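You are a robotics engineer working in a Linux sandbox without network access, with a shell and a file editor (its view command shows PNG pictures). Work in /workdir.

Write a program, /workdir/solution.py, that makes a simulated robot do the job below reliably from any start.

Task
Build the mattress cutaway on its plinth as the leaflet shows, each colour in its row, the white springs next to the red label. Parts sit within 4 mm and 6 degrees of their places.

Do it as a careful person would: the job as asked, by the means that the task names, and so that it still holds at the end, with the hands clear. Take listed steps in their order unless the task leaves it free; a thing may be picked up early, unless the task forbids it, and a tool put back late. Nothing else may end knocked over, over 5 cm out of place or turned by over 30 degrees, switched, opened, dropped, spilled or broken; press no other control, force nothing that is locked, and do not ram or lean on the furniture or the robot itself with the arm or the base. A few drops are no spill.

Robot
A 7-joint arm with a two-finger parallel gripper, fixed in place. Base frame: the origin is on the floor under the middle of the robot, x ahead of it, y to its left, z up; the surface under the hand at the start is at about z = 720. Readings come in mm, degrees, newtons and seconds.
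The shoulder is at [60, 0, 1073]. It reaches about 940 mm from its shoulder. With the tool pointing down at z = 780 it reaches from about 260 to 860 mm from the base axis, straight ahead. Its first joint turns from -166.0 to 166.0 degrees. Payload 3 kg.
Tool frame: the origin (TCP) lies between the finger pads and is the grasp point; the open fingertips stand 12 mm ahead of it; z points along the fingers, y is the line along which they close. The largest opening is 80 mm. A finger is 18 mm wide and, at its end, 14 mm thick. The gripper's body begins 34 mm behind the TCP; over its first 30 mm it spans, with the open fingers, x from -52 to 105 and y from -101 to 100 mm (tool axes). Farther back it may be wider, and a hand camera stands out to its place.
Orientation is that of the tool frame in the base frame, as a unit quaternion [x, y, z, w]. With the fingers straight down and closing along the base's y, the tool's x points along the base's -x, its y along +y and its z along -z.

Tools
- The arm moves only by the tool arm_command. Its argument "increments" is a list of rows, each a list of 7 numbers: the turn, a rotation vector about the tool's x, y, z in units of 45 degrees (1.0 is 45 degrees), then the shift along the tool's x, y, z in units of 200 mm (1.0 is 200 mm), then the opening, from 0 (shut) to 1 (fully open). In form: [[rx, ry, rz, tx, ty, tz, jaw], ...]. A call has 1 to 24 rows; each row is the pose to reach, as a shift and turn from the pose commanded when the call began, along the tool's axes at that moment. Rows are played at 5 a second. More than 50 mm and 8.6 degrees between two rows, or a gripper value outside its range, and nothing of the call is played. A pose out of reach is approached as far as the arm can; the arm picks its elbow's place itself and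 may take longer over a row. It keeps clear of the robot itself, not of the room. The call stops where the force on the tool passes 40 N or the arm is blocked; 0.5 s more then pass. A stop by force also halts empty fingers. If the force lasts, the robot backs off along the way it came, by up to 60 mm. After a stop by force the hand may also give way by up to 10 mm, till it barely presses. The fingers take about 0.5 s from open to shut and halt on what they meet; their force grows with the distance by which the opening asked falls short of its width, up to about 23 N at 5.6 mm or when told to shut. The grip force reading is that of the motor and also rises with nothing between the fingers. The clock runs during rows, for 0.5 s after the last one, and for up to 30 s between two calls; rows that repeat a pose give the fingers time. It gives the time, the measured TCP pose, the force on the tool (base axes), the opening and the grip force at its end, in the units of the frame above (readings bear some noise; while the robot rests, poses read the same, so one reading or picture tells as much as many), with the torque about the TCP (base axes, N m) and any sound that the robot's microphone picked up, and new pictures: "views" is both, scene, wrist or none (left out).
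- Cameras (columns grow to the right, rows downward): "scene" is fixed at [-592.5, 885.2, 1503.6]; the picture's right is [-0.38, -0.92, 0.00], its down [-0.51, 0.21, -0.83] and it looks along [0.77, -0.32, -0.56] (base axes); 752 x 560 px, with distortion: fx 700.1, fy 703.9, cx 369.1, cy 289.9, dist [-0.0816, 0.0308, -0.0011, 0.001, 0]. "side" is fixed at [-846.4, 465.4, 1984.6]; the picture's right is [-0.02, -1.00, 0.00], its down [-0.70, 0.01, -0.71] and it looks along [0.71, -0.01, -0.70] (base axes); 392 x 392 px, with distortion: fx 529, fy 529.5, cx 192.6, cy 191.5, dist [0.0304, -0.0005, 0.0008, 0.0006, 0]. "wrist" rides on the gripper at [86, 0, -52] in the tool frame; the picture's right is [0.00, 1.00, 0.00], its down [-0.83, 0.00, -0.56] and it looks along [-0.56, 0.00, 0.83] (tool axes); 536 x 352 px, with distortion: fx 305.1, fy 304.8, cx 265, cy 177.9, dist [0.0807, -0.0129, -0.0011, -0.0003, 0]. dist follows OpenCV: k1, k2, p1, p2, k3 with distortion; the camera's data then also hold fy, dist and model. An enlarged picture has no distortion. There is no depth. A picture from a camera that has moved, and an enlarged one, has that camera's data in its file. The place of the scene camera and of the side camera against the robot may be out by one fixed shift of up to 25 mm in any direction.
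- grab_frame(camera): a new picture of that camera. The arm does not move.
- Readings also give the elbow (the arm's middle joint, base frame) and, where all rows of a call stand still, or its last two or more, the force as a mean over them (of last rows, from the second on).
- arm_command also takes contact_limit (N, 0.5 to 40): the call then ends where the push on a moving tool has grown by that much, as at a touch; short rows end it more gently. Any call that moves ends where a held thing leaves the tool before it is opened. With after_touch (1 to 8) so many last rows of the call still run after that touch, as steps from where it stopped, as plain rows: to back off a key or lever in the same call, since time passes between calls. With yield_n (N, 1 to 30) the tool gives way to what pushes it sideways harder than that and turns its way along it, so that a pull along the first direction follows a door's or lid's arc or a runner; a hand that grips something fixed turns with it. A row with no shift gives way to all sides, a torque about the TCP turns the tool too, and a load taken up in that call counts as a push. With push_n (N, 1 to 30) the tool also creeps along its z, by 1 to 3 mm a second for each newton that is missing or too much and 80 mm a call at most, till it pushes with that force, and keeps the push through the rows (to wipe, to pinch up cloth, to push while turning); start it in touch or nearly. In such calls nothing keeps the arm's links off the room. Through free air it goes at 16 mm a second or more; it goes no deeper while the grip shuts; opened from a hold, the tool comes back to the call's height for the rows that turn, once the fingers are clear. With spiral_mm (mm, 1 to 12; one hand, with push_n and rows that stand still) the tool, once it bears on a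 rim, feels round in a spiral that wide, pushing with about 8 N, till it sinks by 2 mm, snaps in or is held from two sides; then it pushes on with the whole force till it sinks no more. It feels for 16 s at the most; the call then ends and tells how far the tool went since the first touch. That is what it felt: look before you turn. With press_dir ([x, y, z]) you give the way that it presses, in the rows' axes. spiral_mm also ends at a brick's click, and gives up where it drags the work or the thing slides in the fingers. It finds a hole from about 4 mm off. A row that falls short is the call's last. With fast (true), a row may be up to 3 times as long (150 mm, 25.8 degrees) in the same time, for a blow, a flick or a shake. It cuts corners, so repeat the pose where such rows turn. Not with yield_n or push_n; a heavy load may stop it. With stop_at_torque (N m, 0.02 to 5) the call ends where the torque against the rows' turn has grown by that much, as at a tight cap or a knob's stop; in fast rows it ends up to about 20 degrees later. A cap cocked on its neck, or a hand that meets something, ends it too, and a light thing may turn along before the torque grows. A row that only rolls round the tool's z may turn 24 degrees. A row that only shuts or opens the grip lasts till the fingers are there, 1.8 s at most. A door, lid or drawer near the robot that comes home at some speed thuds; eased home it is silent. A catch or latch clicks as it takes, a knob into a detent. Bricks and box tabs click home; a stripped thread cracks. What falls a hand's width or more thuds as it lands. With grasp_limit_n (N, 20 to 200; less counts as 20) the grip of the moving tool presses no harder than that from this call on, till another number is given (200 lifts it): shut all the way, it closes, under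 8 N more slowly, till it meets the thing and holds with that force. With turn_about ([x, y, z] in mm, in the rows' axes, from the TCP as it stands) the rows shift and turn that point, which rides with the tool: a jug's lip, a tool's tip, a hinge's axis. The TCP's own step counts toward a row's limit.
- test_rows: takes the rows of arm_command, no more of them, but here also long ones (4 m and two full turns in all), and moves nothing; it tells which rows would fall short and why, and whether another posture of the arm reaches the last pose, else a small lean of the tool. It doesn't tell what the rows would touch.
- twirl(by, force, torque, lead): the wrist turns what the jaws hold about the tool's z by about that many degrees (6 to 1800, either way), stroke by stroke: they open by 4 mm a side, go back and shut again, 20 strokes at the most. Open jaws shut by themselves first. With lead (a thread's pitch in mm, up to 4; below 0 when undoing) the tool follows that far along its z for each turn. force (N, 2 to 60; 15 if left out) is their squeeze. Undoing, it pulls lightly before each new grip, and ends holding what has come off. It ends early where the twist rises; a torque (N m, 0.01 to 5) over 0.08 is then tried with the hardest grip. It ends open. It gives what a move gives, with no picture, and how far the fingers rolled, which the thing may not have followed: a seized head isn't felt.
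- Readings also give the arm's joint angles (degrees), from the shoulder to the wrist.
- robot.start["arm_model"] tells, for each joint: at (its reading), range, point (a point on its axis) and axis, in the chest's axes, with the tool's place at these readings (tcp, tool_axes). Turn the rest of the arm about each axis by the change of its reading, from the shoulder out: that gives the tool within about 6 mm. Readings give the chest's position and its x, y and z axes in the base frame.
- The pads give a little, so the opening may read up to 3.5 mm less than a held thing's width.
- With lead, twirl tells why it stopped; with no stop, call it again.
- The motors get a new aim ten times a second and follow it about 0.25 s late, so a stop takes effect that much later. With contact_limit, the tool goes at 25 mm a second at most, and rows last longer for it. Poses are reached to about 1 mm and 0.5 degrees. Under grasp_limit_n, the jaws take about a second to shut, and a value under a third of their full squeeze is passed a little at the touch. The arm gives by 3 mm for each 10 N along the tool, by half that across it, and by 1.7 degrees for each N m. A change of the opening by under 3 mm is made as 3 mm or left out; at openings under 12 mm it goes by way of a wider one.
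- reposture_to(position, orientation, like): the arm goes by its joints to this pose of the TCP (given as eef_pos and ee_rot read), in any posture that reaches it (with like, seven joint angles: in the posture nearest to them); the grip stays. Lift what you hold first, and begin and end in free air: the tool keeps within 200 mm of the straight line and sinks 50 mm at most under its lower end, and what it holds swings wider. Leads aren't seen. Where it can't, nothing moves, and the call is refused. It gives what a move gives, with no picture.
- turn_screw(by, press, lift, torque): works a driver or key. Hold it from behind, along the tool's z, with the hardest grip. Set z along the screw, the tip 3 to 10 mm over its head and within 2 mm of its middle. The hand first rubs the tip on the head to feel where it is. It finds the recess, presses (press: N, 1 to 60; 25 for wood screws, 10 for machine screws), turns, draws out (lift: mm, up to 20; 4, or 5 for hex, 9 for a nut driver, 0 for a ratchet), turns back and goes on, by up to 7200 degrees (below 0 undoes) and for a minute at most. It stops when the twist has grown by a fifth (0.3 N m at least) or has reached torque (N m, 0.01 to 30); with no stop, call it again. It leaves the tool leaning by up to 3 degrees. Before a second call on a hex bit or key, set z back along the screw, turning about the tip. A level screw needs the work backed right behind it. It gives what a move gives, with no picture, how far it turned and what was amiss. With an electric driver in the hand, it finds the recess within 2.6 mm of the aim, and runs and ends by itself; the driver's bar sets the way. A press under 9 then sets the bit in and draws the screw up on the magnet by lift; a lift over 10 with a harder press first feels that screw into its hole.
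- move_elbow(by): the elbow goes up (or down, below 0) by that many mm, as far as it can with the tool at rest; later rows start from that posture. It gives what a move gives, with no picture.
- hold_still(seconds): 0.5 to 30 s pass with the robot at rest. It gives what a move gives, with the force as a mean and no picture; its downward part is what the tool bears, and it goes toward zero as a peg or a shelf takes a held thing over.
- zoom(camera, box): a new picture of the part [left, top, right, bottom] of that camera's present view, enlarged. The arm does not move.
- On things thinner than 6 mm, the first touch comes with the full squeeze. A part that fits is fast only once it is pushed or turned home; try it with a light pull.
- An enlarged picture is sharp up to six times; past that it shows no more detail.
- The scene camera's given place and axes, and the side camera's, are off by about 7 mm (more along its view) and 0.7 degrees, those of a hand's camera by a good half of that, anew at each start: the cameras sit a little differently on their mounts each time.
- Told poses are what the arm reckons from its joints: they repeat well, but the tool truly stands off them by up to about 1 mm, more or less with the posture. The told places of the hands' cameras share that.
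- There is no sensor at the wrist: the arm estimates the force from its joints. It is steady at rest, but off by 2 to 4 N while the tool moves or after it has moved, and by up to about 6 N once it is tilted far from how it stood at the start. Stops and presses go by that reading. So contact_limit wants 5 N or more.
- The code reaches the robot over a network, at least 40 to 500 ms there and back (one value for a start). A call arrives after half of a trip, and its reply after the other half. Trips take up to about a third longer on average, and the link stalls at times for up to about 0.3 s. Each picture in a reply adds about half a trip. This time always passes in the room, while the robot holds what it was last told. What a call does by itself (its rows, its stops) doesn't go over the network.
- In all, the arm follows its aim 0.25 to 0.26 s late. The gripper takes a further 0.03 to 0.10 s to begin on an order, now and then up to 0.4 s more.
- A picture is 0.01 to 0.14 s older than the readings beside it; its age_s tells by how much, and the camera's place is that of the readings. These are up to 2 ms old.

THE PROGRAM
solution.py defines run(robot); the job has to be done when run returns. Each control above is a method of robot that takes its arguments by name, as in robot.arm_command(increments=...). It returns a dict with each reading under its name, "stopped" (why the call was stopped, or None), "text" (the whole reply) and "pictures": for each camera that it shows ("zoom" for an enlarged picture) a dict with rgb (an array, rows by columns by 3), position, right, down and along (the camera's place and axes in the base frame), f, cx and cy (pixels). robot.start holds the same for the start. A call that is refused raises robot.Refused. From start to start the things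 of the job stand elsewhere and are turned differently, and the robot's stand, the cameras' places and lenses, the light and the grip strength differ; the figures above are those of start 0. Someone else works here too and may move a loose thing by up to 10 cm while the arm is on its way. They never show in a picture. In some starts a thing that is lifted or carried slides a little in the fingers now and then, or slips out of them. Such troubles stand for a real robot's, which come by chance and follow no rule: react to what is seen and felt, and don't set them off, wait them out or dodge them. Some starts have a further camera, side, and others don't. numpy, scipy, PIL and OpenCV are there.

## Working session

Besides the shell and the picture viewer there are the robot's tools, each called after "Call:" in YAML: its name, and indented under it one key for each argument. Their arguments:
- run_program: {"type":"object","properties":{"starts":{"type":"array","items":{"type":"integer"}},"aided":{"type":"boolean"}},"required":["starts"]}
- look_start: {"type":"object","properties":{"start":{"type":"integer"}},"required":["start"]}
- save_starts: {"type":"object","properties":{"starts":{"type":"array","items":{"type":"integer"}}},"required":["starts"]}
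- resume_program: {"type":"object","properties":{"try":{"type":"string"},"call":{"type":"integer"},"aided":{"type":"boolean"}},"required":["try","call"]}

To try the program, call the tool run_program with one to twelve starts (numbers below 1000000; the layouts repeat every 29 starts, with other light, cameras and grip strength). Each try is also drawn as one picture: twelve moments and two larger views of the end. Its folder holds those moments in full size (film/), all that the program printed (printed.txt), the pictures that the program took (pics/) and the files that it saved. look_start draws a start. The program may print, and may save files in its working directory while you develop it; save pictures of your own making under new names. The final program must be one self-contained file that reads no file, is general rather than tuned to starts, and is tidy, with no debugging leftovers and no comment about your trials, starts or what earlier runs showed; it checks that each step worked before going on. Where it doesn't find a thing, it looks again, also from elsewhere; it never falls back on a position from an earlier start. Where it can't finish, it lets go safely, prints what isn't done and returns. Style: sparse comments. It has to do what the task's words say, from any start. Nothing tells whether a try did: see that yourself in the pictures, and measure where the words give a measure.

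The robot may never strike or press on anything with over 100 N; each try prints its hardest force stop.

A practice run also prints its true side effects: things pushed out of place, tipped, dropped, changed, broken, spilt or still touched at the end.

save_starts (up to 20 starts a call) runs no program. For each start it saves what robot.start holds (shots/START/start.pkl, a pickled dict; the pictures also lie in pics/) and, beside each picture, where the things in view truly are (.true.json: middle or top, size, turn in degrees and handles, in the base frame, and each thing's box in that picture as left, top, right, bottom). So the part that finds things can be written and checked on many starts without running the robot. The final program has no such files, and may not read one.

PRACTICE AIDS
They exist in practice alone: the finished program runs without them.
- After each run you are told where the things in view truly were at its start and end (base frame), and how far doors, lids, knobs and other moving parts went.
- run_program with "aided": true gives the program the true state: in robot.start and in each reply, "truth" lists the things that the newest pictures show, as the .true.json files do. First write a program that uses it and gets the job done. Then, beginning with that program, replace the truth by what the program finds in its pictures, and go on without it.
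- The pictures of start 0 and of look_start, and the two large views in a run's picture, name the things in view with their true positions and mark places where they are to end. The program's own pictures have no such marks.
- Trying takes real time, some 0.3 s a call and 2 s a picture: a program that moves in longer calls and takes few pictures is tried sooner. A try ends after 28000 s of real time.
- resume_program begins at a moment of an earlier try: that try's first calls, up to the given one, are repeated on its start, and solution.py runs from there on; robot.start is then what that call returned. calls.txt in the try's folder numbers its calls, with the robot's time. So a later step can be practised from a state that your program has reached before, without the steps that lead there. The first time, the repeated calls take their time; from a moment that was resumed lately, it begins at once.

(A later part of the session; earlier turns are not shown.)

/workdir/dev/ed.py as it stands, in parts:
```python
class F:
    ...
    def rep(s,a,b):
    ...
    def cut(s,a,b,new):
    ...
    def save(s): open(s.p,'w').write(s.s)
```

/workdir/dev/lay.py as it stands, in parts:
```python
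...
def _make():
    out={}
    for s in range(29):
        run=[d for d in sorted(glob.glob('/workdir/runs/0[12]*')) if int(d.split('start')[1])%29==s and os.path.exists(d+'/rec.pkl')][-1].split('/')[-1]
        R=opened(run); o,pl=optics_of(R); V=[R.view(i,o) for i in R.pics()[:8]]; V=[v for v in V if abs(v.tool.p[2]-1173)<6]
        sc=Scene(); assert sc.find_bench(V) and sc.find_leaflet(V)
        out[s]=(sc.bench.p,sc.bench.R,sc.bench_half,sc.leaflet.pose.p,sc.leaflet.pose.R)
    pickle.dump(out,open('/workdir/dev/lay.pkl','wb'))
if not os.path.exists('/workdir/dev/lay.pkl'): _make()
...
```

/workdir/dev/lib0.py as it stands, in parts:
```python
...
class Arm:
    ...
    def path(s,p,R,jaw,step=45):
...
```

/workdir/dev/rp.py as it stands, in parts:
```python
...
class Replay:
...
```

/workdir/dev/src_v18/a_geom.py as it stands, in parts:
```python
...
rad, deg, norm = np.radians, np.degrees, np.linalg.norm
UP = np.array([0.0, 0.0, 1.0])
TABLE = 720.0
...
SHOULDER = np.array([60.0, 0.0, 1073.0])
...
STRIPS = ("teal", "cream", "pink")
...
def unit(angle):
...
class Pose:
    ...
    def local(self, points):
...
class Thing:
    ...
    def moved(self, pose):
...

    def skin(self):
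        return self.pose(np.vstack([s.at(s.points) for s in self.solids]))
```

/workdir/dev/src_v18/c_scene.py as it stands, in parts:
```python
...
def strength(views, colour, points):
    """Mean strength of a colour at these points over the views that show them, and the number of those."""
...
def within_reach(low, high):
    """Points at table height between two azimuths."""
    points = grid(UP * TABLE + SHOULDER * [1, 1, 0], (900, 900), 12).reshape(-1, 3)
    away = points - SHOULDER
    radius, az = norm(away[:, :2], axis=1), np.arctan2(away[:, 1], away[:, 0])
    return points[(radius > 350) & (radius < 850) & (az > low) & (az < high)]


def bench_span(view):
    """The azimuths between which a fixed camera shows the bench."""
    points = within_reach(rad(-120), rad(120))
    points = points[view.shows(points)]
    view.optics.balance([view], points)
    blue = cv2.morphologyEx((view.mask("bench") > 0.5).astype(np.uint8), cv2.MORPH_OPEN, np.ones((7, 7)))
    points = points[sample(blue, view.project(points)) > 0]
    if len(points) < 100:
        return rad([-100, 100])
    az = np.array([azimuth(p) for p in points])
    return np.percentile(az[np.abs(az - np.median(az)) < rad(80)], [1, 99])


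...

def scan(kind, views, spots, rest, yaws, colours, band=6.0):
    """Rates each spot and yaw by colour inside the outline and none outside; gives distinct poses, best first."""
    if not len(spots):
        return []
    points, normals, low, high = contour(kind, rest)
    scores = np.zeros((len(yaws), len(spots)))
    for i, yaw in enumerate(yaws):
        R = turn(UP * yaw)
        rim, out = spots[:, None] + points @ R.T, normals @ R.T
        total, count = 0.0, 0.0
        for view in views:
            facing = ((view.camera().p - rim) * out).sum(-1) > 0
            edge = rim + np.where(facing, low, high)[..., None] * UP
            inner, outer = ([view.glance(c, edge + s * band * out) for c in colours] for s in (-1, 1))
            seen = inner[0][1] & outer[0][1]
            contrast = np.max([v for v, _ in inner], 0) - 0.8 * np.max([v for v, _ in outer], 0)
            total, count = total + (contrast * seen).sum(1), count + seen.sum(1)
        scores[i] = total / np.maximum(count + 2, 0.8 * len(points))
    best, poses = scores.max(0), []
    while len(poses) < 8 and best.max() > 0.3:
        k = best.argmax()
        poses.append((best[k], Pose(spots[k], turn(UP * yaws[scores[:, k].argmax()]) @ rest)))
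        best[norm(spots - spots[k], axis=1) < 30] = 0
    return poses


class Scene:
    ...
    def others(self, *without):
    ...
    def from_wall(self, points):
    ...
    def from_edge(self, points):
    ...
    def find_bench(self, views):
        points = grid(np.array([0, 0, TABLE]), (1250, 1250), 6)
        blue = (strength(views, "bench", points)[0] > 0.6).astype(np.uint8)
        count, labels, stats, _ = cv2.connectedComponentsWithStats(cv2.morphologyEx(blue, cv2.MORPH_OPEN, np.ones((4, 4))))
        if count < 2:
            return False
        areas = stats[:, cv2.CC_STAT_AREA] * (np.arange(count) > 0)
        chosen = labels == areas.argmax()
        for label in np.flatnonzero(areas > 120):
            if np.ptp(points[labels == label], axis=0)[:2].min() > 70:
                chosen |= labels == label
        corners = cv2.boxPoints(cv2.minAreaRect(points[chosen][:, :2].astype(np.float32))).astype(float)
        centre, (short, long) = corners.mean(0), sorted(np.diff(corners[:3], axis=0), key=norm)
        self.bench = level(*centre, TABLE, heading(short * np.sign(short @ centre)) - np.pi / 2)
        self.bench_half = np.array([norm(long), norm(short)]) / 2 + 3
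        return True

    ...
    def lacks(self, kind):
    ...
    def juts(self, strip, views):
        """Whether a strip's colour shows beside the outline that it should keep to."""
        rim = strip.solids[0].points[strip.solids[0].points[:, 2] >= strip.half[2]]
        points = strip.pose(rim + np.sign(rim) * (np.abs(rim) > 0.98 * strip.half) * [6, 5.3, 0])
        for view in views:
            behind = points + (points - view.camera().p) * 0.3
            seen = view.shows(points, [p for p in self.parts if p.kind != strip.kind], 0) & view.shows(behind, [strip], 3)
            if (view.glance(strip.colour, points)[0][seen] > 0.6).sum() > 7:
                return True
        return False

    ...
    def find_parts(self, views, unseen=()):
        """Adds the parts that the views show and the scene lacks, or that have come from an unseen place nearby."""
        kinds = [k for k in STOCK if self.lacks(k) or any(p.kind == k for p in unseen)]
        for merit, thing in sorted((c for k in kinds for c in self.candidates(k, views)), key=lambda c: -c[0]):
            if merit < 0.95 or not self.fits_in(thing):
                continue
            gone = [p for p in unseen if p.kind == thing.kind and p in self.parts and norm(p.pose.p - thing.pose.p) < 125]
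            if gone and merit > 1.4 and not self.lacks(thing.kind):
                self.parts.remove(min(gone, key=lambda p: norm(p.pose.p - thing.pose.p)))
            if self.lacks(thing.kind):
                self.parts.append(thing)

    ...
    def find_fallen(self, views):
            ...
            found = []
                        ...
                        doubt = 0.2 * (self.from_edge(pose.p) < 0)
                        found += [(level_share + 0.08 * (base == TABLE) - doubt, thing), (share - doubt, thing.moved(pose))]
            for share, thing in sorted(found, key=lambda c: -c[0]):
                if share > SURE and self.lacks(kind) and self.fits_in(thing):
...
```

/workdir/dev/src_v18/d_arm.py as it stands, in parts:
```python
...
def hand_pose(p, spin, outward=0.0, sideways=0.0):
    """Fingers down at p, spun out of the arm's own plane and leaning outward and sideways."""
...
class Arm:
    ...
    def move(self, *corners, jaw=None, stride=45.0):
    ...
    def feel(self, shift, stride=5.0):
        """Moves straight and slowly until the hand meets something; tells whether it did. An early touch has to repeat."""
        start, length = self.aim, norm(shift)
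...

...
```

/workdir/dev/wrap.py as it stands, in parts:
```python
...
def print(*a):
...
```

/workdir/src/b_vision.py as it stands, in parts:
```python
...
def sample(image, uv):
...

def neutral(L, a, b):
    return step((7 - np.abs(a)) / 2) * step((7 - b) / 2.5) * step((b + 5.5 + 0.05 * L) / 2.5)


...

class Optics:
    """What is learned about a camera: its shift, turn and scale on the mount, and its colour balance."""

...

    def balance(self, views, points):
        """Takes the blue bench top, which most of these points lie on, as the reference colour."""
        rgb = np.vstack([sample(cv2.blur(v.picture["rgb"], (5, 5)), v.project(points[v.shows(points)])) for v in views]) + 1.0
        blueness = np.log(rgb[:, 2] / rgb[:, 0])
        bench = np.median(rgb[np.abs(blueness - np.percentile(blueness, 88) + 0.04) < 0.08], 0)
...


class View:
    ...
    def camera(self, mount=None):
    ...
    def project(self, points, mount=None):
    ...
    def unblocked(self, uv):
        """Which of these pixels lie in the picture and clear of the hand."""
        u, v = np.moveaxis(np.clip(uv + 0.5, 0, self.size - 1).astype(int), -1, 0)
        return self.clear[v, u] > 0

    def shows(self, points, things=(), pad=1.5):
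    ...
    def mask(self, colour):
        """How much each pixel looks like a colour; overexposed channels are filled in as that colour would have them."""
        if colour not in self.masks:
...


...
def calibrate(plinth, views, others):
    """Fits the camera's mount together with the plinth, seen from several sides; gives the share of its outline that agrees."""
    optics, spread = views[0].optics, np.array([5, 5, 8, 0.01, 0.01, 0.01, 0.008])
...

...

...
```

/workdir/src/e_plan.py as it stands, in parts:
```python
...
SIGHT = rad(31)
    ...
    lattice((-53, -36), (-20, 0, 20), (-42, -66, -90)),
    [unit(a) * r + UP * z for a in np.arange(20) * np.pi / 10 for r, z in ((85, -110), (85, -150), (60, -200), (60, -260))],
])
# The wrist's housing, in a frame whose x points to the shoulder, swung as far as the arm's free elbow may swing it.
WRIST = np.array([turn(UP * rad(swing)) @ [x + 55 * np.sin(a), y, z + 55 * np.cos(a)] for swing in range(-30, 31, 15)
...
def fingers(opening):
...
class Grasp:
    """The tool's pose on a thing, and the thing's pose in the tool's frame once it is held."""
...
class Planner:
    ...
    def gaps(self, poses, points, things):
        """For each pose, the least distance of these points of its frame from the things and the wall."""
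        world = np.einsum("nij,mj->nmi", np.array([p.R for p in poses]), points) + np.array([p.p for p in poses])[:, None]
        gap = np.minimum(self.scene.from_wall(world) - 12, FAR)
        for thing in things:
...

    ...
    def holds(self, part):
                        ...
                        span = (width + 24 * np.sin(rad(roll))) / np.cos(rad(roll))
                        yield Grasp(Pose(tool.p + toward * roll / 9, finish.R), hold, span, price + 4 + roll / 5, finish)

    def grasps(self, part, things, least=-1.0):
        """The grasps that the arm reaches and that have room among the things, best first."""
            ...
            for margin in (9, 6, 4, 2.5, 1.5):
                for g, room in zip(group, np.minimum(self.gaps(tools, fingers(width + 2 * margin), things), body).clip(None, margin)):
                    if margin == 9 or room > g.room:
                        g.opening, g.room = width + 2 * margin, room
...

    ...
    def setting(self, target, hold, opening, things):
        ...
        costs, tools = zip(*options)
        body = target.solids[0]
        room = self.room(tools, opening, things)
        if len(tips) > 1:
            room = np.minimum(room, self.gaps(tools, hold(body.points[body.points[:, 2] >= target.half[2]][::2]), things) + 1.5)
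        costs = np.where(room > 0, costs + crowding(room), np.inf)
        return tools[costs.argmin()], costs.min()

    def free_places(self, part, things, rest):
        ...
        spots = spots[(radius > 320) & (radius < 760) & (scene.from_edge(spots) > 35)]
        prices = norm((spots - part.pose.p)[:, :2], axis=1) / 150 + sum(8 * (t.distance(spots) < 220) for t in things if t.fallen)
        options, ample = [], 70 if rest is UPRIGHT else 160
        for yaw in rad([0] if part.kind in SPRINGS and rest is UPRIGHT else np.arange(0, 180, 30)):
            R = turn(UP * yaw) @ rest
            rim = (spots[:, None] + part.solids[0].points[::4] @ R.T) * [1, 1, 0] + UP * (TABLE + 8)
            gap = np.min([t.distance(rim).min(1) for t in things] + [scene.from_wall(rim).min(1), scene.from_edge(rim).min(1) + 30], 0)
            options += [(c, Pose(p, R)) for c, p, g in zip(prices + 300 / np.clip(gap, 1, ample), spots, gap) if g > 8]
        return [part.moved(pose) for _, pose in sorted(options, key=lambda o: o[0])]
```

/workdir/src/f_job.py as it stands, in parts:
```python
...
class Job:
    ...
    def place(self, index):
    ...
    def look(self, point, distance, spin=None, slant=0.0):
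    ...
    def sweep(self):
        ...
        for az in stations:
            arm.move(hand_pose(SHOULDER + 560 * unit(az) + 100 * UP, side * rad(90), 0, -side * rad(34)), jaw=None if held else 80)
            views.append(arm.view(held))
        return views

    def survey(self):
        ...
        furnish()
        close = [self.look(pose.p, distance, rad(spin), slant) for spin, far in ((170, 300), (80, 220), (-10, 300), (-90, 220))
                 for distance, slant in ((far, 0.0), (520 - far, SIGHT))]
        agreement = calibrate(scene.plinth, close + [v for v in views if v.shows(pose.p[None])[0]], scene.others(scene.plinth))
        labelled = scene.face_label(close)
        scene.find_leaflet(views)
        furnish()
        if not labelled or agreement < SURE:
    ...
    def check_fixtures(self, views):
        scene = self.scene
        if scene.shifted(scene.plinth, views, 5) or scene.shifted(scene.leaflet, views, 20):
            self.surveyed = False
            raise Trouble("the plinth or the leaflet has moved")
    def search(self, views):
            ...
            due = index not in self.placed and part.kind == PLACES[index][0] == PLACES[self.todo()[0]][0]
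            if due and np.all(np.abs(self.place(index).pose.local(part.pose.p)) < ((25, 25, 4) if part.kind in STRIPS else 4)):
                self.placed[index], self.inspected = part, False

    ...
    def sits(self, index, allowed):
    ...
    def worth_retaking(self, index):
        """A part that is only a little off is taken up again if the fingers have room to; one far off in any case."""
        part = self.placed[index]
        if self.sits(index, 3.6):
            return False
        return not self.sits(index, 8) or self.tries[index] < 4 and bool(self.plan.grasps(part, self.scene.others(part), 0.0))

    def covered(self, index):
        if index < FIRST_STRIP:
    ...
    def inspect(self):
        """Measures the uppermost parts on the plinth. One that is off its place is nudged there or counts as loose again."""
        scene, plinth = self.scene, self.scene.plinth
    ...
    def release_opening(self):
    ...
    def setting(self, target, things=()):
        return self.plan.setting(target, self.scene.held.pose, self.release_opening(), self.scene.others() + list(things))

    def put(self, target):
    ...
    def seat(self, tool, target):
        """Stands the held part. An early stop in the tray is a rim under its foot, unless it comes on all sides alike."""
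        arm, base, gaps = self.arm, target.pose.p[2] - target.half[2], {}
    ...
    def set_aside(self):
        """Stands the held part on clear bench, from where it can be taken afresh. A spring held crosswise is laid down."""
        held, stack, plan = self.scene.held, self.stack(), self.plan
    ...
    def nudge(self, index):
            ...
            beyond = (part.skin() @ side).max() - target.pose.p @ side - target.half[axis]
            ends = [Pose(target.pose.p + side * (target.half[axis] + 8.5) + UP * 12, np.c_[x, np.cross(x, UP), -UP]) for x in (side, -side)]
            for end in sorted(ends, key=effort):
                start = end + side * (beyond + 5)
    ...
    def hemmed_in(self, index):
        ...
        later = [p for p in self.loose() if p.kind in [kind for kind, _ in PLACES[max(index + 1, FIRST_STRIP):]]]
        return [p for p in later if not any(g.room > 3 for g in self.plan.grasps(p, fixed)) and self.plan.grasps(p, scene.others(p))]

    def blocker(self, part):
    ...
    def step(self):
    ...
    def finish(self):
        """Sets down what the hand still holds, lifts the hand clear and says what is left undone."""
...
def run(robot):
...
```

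```bash
cd /workdir; cp solution.py /tmp/before.py; cat > /tmp/e.py <<'EOF'
import sys; sys.path.insert(0,'/workdir/dev')
from ed import F
p=F('src/b_vision.py')
p.cut('def neutral(L, a, b):','class Optics:','''def band(x, middle, half, softness):
    return step((half - np.abs(x - middle)) / softness)


def neutral(L, a, b):
    return band(a, 0, 7, 2) * step((7 - b) / 2.5) * step((b + 5.5 + 0.05 * L) / 2.5)


def bluish(L, a, b):
    return step((-b - 3 - 0.08 * L) / 2) * band(a, -1, 6, 2)


def blue(L, a, b):
    return step((-b - 13.5 - 0.14 * L) / 3) * step((a + 12) / 3)


# Each colour as a lit top face shows it in a balanced picture, and a test of Lab values for it that gives 0 to 1.
COLOURS = {
    "bench": ((100, 118, 140), lambda L, a, b: bluish(L, a, b) * (1 - blue(L, a, b))),
    "green": ((119, 173, 131), lambda L, a, b: step((-a - 7 - 0.17 * L) / 3) * step((b - 2) / 3) * step((35 - b) / 4)),
    "blue": ((115, 152, 202), blue),
    "white": ((210, 212, 216), lambda L, a, b: neutral(L, a, b) * step((L - 49) / 17)),
    "grey": ((111, 111, 116), lambda L, a, b: neutral(L, a, b) * step((78 - L) / 10)),
    "paper": ((195, 196, 192), lambda L, a, b: band(a, 0, 8, 2) * band(b, 4, 14, 3) * step((L - 56) / 10)),
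    "yellow": ((213, 202, 97), lambda L, a, b: step((b - 2 * np.maximum(a, 0) - 13 - 0.2 * L) / 4)),
    "teal": ((106, 182, 185), lambda L, a, b: step((-a - 4 - 0.1 * L) / 3) * step((-b - 0.5) / 3)),
    "pink": ((215, 176, 190), lambda L, a, b: step((a - 7) / 2.5) * step((11 - b) / 4)),
    "cream": ((213, 208, 180), lambda L, a, b: band(b, 16.6, 11.8, 3) * band(a, -2.5, 7.5, 2) * step((L - 40) / 20)),
    "wood": ((151, 123, 87), lambda L, a, b: step((a - 1.5) / 2) * step((b - 6) / 4)),
    "red": ((152, 69, 66), lambda L, a, b: step((a - 19) / 5) * step((b - 5) / 4)),
    "dark": ((85, 91, 111), lambda L, a, b: step((58 - L) / 15)),
}


''')
p.rep('''        rgb = np.vstack([sample(cv2.blur(v.picture["rgb"], (5, 5)), v.project(points[v.shows(points)])) for v in views]) + 1.0
''','''        samples = [sample(cv2.blur(v.picture["rgb"], (5, 5)), v.project(points[v.shows(points)])) for v in views]
        rgb = np.vstack(samples) + 1.0
''')
p.rep("overexposed channels are filled in as that colour would have them.","burnt-out channels are filled in as that colour has them.")
p.rep("Fits the camera's mount together with the plinth, seen from several sides; gives the share of its outline that agrees.","Fits the camera's mount together with the plinth, seen from several sides; gives the share that agrees.")
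p.rep('''        """Which of these pixels lie in the picture and clear of the hand."""\n''','')
p.save()
p=F('src/c_scene.py')
p.rep("yaws, colours, band=6.0):","yaws, colours, margin=6.0):").rep("edge + s * band * out","edge + s * margin * out")
p.rep('''        count, labels, stats, _ = cv2.connectedComponentsWithStats(cv2.morphologyEx(blue, cv2.MORPH_OPEN, np.ones((4, 4))))
''','''        top = cv2.morphologyEx(top, cv2.MORPH_OPEN, np.ones((4, 4)))
        count, labels, stats, _ = cv2.connectedComponentsWithStats(top)
''').rep('''        blue = (strength(views, "bench", points)[0] > 0.6)''','''        top = (strength(views, "bench", points)[0] > 0.6)''')
p.rep('''    blue = cv2.morphologyEx((view.mask''','''    top = cv2.morphologyEx((view.mask''').rep("sample(blue, view","sample(top, view")
p.rep('''        for view in views:
            behind = points + (points - view.camera().p) * 0.3
            seen = view.shows(points, [p for p in self.parts if p.kind != strip.kind], 0) & view.shows(behind, [strip], 3)
''','''        others = [p for p in self.parts if p.kind != strip.kind]
        for view in views:
            behind = points + (points - view.camera().p) * 0.3
            seen = view.shows(points, others, 0) & view.shows(behind, [strip], 3)
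''')
p.rep('''            gone = [p for p in unseen if p.kind == thing.kind and p in self.parts and norm(p.pose.p - thing.pose.p) < 125]
            if gone and merit > 1.4 and not self.lacks(thing.kind):
                self.parts.remove(min(gone, key=lambda p: norm(p.pose.p - thing.pose.p)))
''','''            away = {p: norm(p.pose.p - thing.pose.p) for p in unseen if p.kind == thing.kind and p in self.parts}
            if min(away.values(), default=np.inf) < 125 and merit > 1.4 and not self.lacks(thing.kind):
                self.parts.remove(min(away, key=away.get))
''')
p.rep('''                        found += [(level_share + 0.08 * (base == TABLE) - doubt, thing), (share - doubt, thing.moved(pose))]
''','''                        found.append((level_share + 0.08 * (base == TABLE) - doubt, thing))
                        found.append((share - doubt, thing.moved(pose)))
''')
p.rep('''    """Points at table height between two azimuths."""\n''','')
p.save()
p=F('src/d_arm.py')
p.rep("Moves straight and slowly until the hand meets something; tells whether it did. An early touch has to repeat.","Moves slowly until the hand meets something; tells whether it did. An early touch has to repeat.")
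p.save()
p=F('src/e_plan.py')
p.rep('''    [unit(a) * r + UP * z for a in np.arange(20) * np.pi / 10 for r, z in ((85, -110), (85, -150), (60, -200), (60, -260))],
''','''    [unit(a) * r + UP * z for a in np.arange(20) * np.pi / 10
     for r, z in ((85, -110), (85, -150), (60, -200), (60, -260))],
''')
p.rep('''        world = np.einsum("nij,mj->nmi", np.array([p.R for p in poses]), points) + np.array([p.p for p in poses])[:, None]
''','''        axes, origins = np.array([p.R for p in poses]), np.array([p.p for p in poses])
        world = np.einsum("nij,mj->nmi", axes, points) + origins[:, None]
''')
p.rep('''                        yield Grasp(Pose(tool.p + toward * roll / 9, finish.R), hold, span, price + 4 + roll / 5, finish)
''','''                        leaning = Pose(tool.p + toward * roll / 9, finish.R)
                        yield Grasp(leaning, hold, span, price + 4 + roll / 5, finish)
''')
p.rep('''                for g, room in zip(group, np.minimum(self.gaps(tools, fingers(width + 2 * margin), things), body).clip(None, margin)):
''','''                rooms = np.minimum(self.gaps(tools, fingers(width + 2 * margin), things), body)
                for g, room in zip(group, rooms.clip(None, margin)):
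''')
p.rep('''        body = target.solids[0]
        room = self.room(tools, opening, things)
        if len(tips) > 1:
            room = np.minimum(room, self.gaps(tools, hold(body.points[body.points[:, 2] >= target.half[2]][::2]), things) + 1.5)
''','''        room = self.room(tools, opening, things)
        if len(tips) > 1:
            room = np.minimum(room, self.gaps(tools, hold(target.top_rim()[::2]), things) + 1.5)
''')
p.rep('''        prices = norm((spots - part.pose.p)[:, :2], axis=1) / 150 + sum(8 * (t.distance(spots) < 220) for t in things if t.fallen)
''','''        prices = norm((spots - part.pose.p)[:, :2], axis=1) / 150
        prices += sum(8 * (t.distance(spots) < 220) for t in things if t.fallen)
''')
p.rep('''            gap = np.min([t.distance(rim).min(1) for t in things] + [scene.from_wall(rim).min(1), scene.from_edge(rim).min(1) + 30], 0)
''','''            gaps = [t.distance(rim) for t in things] + [scene.from_wall(rim), scene.from_edge(rim) + 30]
            gap = np.min([g.min(1) for g in gaps], 0)
''')
p.save()
F('src/a_geom.py').rep('''    def skin(self):
''','''    def top_rim(self):
        points = self.solids[0].points
        return points[points[:, 2] >= self.half[2]]

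    def skin(self):
''').save()
F('src/c_scene.py').rep("rim = strip.solids[0].points[strip.solids[0].points[:, 2] >= strip.half[2]]","rim = strip.top_rim()").save()
p=F('src/f_job.py')
p.rep('''            arm.move(hand_pose(SHOULDER + 560 * unit(az) + 100 * UP, side * rad(90), 0, -side * rad(34)), jaw=None if held else 80)
''','''            station = hand_pose(SHOULDER + 560 * unit(az) + 100 * UP, side * rad(90), 0, -side * rad(34))
            arm.move(station, jaw=None if held else 80)
''')
p.rep('''        close = [self.look(pose.p, distance, rad(spin), slant) for spin, far in ((170, 300), (80, 220), (-10, 300), (-90, 220))
                 for distance, slant in ((far, 0.0), (520 - far, SIGHT))]
        agreement = calibrate(scene.plinth, close + [v for v in views if v.shows(pose.p[None])[0]], scene.others(scene.plinth))
''','''        close = [self.look(pose.p, distance, rad(spin), slant)
                 for spin, far in ((170, 300), (80, 220), (-10, 300), (-90, 220))
                 for distance, slant in ((far, 0.0), (520 - far, SIGHT))]
        distant = [v for v in views if v.shows(pose.p[None])[0]]
        agreement = calibrate(scene.plinth, close + distant, scene.others(scene.plinth))
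''')
p.rep('''            if due and np.all(np.abs(self.place(index).pose.local(part.pose.p)) < ((25, 25, 4) if part.kind in STRIPS else 4)):
''','''            near = (25, 25, 4) if part.kind in STRIPS else 4
            if due and np.all(np.abs(self.place(index).pose.local(part.pose.p)) < near):
''')
p.rep('''        part = self.placed[index]
        if self.sits(index, 3.6):
            return False
        return not self.sits(index, 8) or self.tries[index] < 4 and bool(self.plan.grasps(part, self.scene.others(part), 0.0))
''','''        part = self.placed[index]
        if not self.sits(index, 8):
            return True
        off = not self.sits(index, 3.6) and self.tries[index] < 4
        return off and bool(self.plan.grasps(part, self.scene.others(part), 0.0))
''')
p.rep("Measures the uppermost parts on the plinth. One that is off its place is nudged there or counts as loose again.","Measures the uppermost placed parts. One that is off its place is nudged there or counts as loose again.")
p.rep('''        return self.plan.setting(target, self.scene.held.pose, self.release_opening(), self.scene.others() + list(things))
''','''        scene = self.scene
        return self.plan.setting(target, scene.held.pose, self.release_opening(), scene.others() + list(things))
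''')
p.rep("Stands the held part. An early stop in the tray is a rim under its foot, unless it comes on all sides alike.","Stands the held part. An early stop in the tray is a rim under its foot, unless it comes on all sides.")
p.rep("Stands the held part on clear bench, from where it can be taken afresh. A spring held crosswise is laid down.","Stands the held part on clear bench, to be taken afresh. A spring held crosswise is laid down.")
p.rep('''            ends = [Pose(target.pose.p + side * (target.half[axis] + 8.5) + UP * 12, np.c_[x, np.cross(x, UP), -UP]) for x in (side, -side)]
''','''            beside = target.pose.p + side * (target.half[axis] + 8.5) + UP * 12
            ends = [Pose(beside, np.c_[x, np.cross(x, UP), -UP]) for x in (side, -side)]
''')
p.rep('''        return [p for p in later if not any(g.room > 3 for g in self.plan.grasps(p, fixed)) and self.plan.grasps(p, scene.others(p))]
''','''        cramped = [p for p in later if not any(g.room > 3 for g in self.plan.grasps(p, fixed))]
        return [p for p in cramped if self.plan.grasps(p, scene.others(p))]
''')
p.save()
EOF
python3 /tmp/e.py; dev/build.sh; awk 'length>120 {print FILENAME":"FNR": "$0}' src/*.py; cat > dev/t38.py <<'EOF'
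import sys,importlib.util,pickle,hashlib
sys.path.insert(0,'/workdir/dev')
import rp, numpy as np
def load(f):
    s=importlib.util.spec_from_file_location('m',f); m=importlib.util.module_from_spec(s); s.loader.exec_module(m); return m
m=load(sys.argv[1]); R=rp.Replay(sys.argv[2]); log=[]; nx=R.next
def n(name,k): log.append(k.get('increments',[[0]])); return nx(name,k)
R.next=n
try: m.run(R)
except rp.End: pass
pickle.dump(log,open(sys.argv[3],'wb')); print(len(log))
EOF
cd dev; (python3 t38.py /tmp/before.py 023_start229 /tmp/l1.pkl | tail -2 & python3 t38.py /workdir/solution.py 023_start229 /tmp/l2.pkl | tail -2; wait); python3 -c "
import pickle,numpy as np
a,b=[pickle.load(open(f'/tmp/l{i}.pkl','rb')) for i in (1,2)]; print(len(a),len(b),max(np.abs(np.subtract(x,y)).max() for x,y in zip(a,b)))"
```

```text
1472 solution.py
Not done: teal, cream, pink, panel.
292
Not done: teal, cream, pink, panel.
292
292 292 0.0
```

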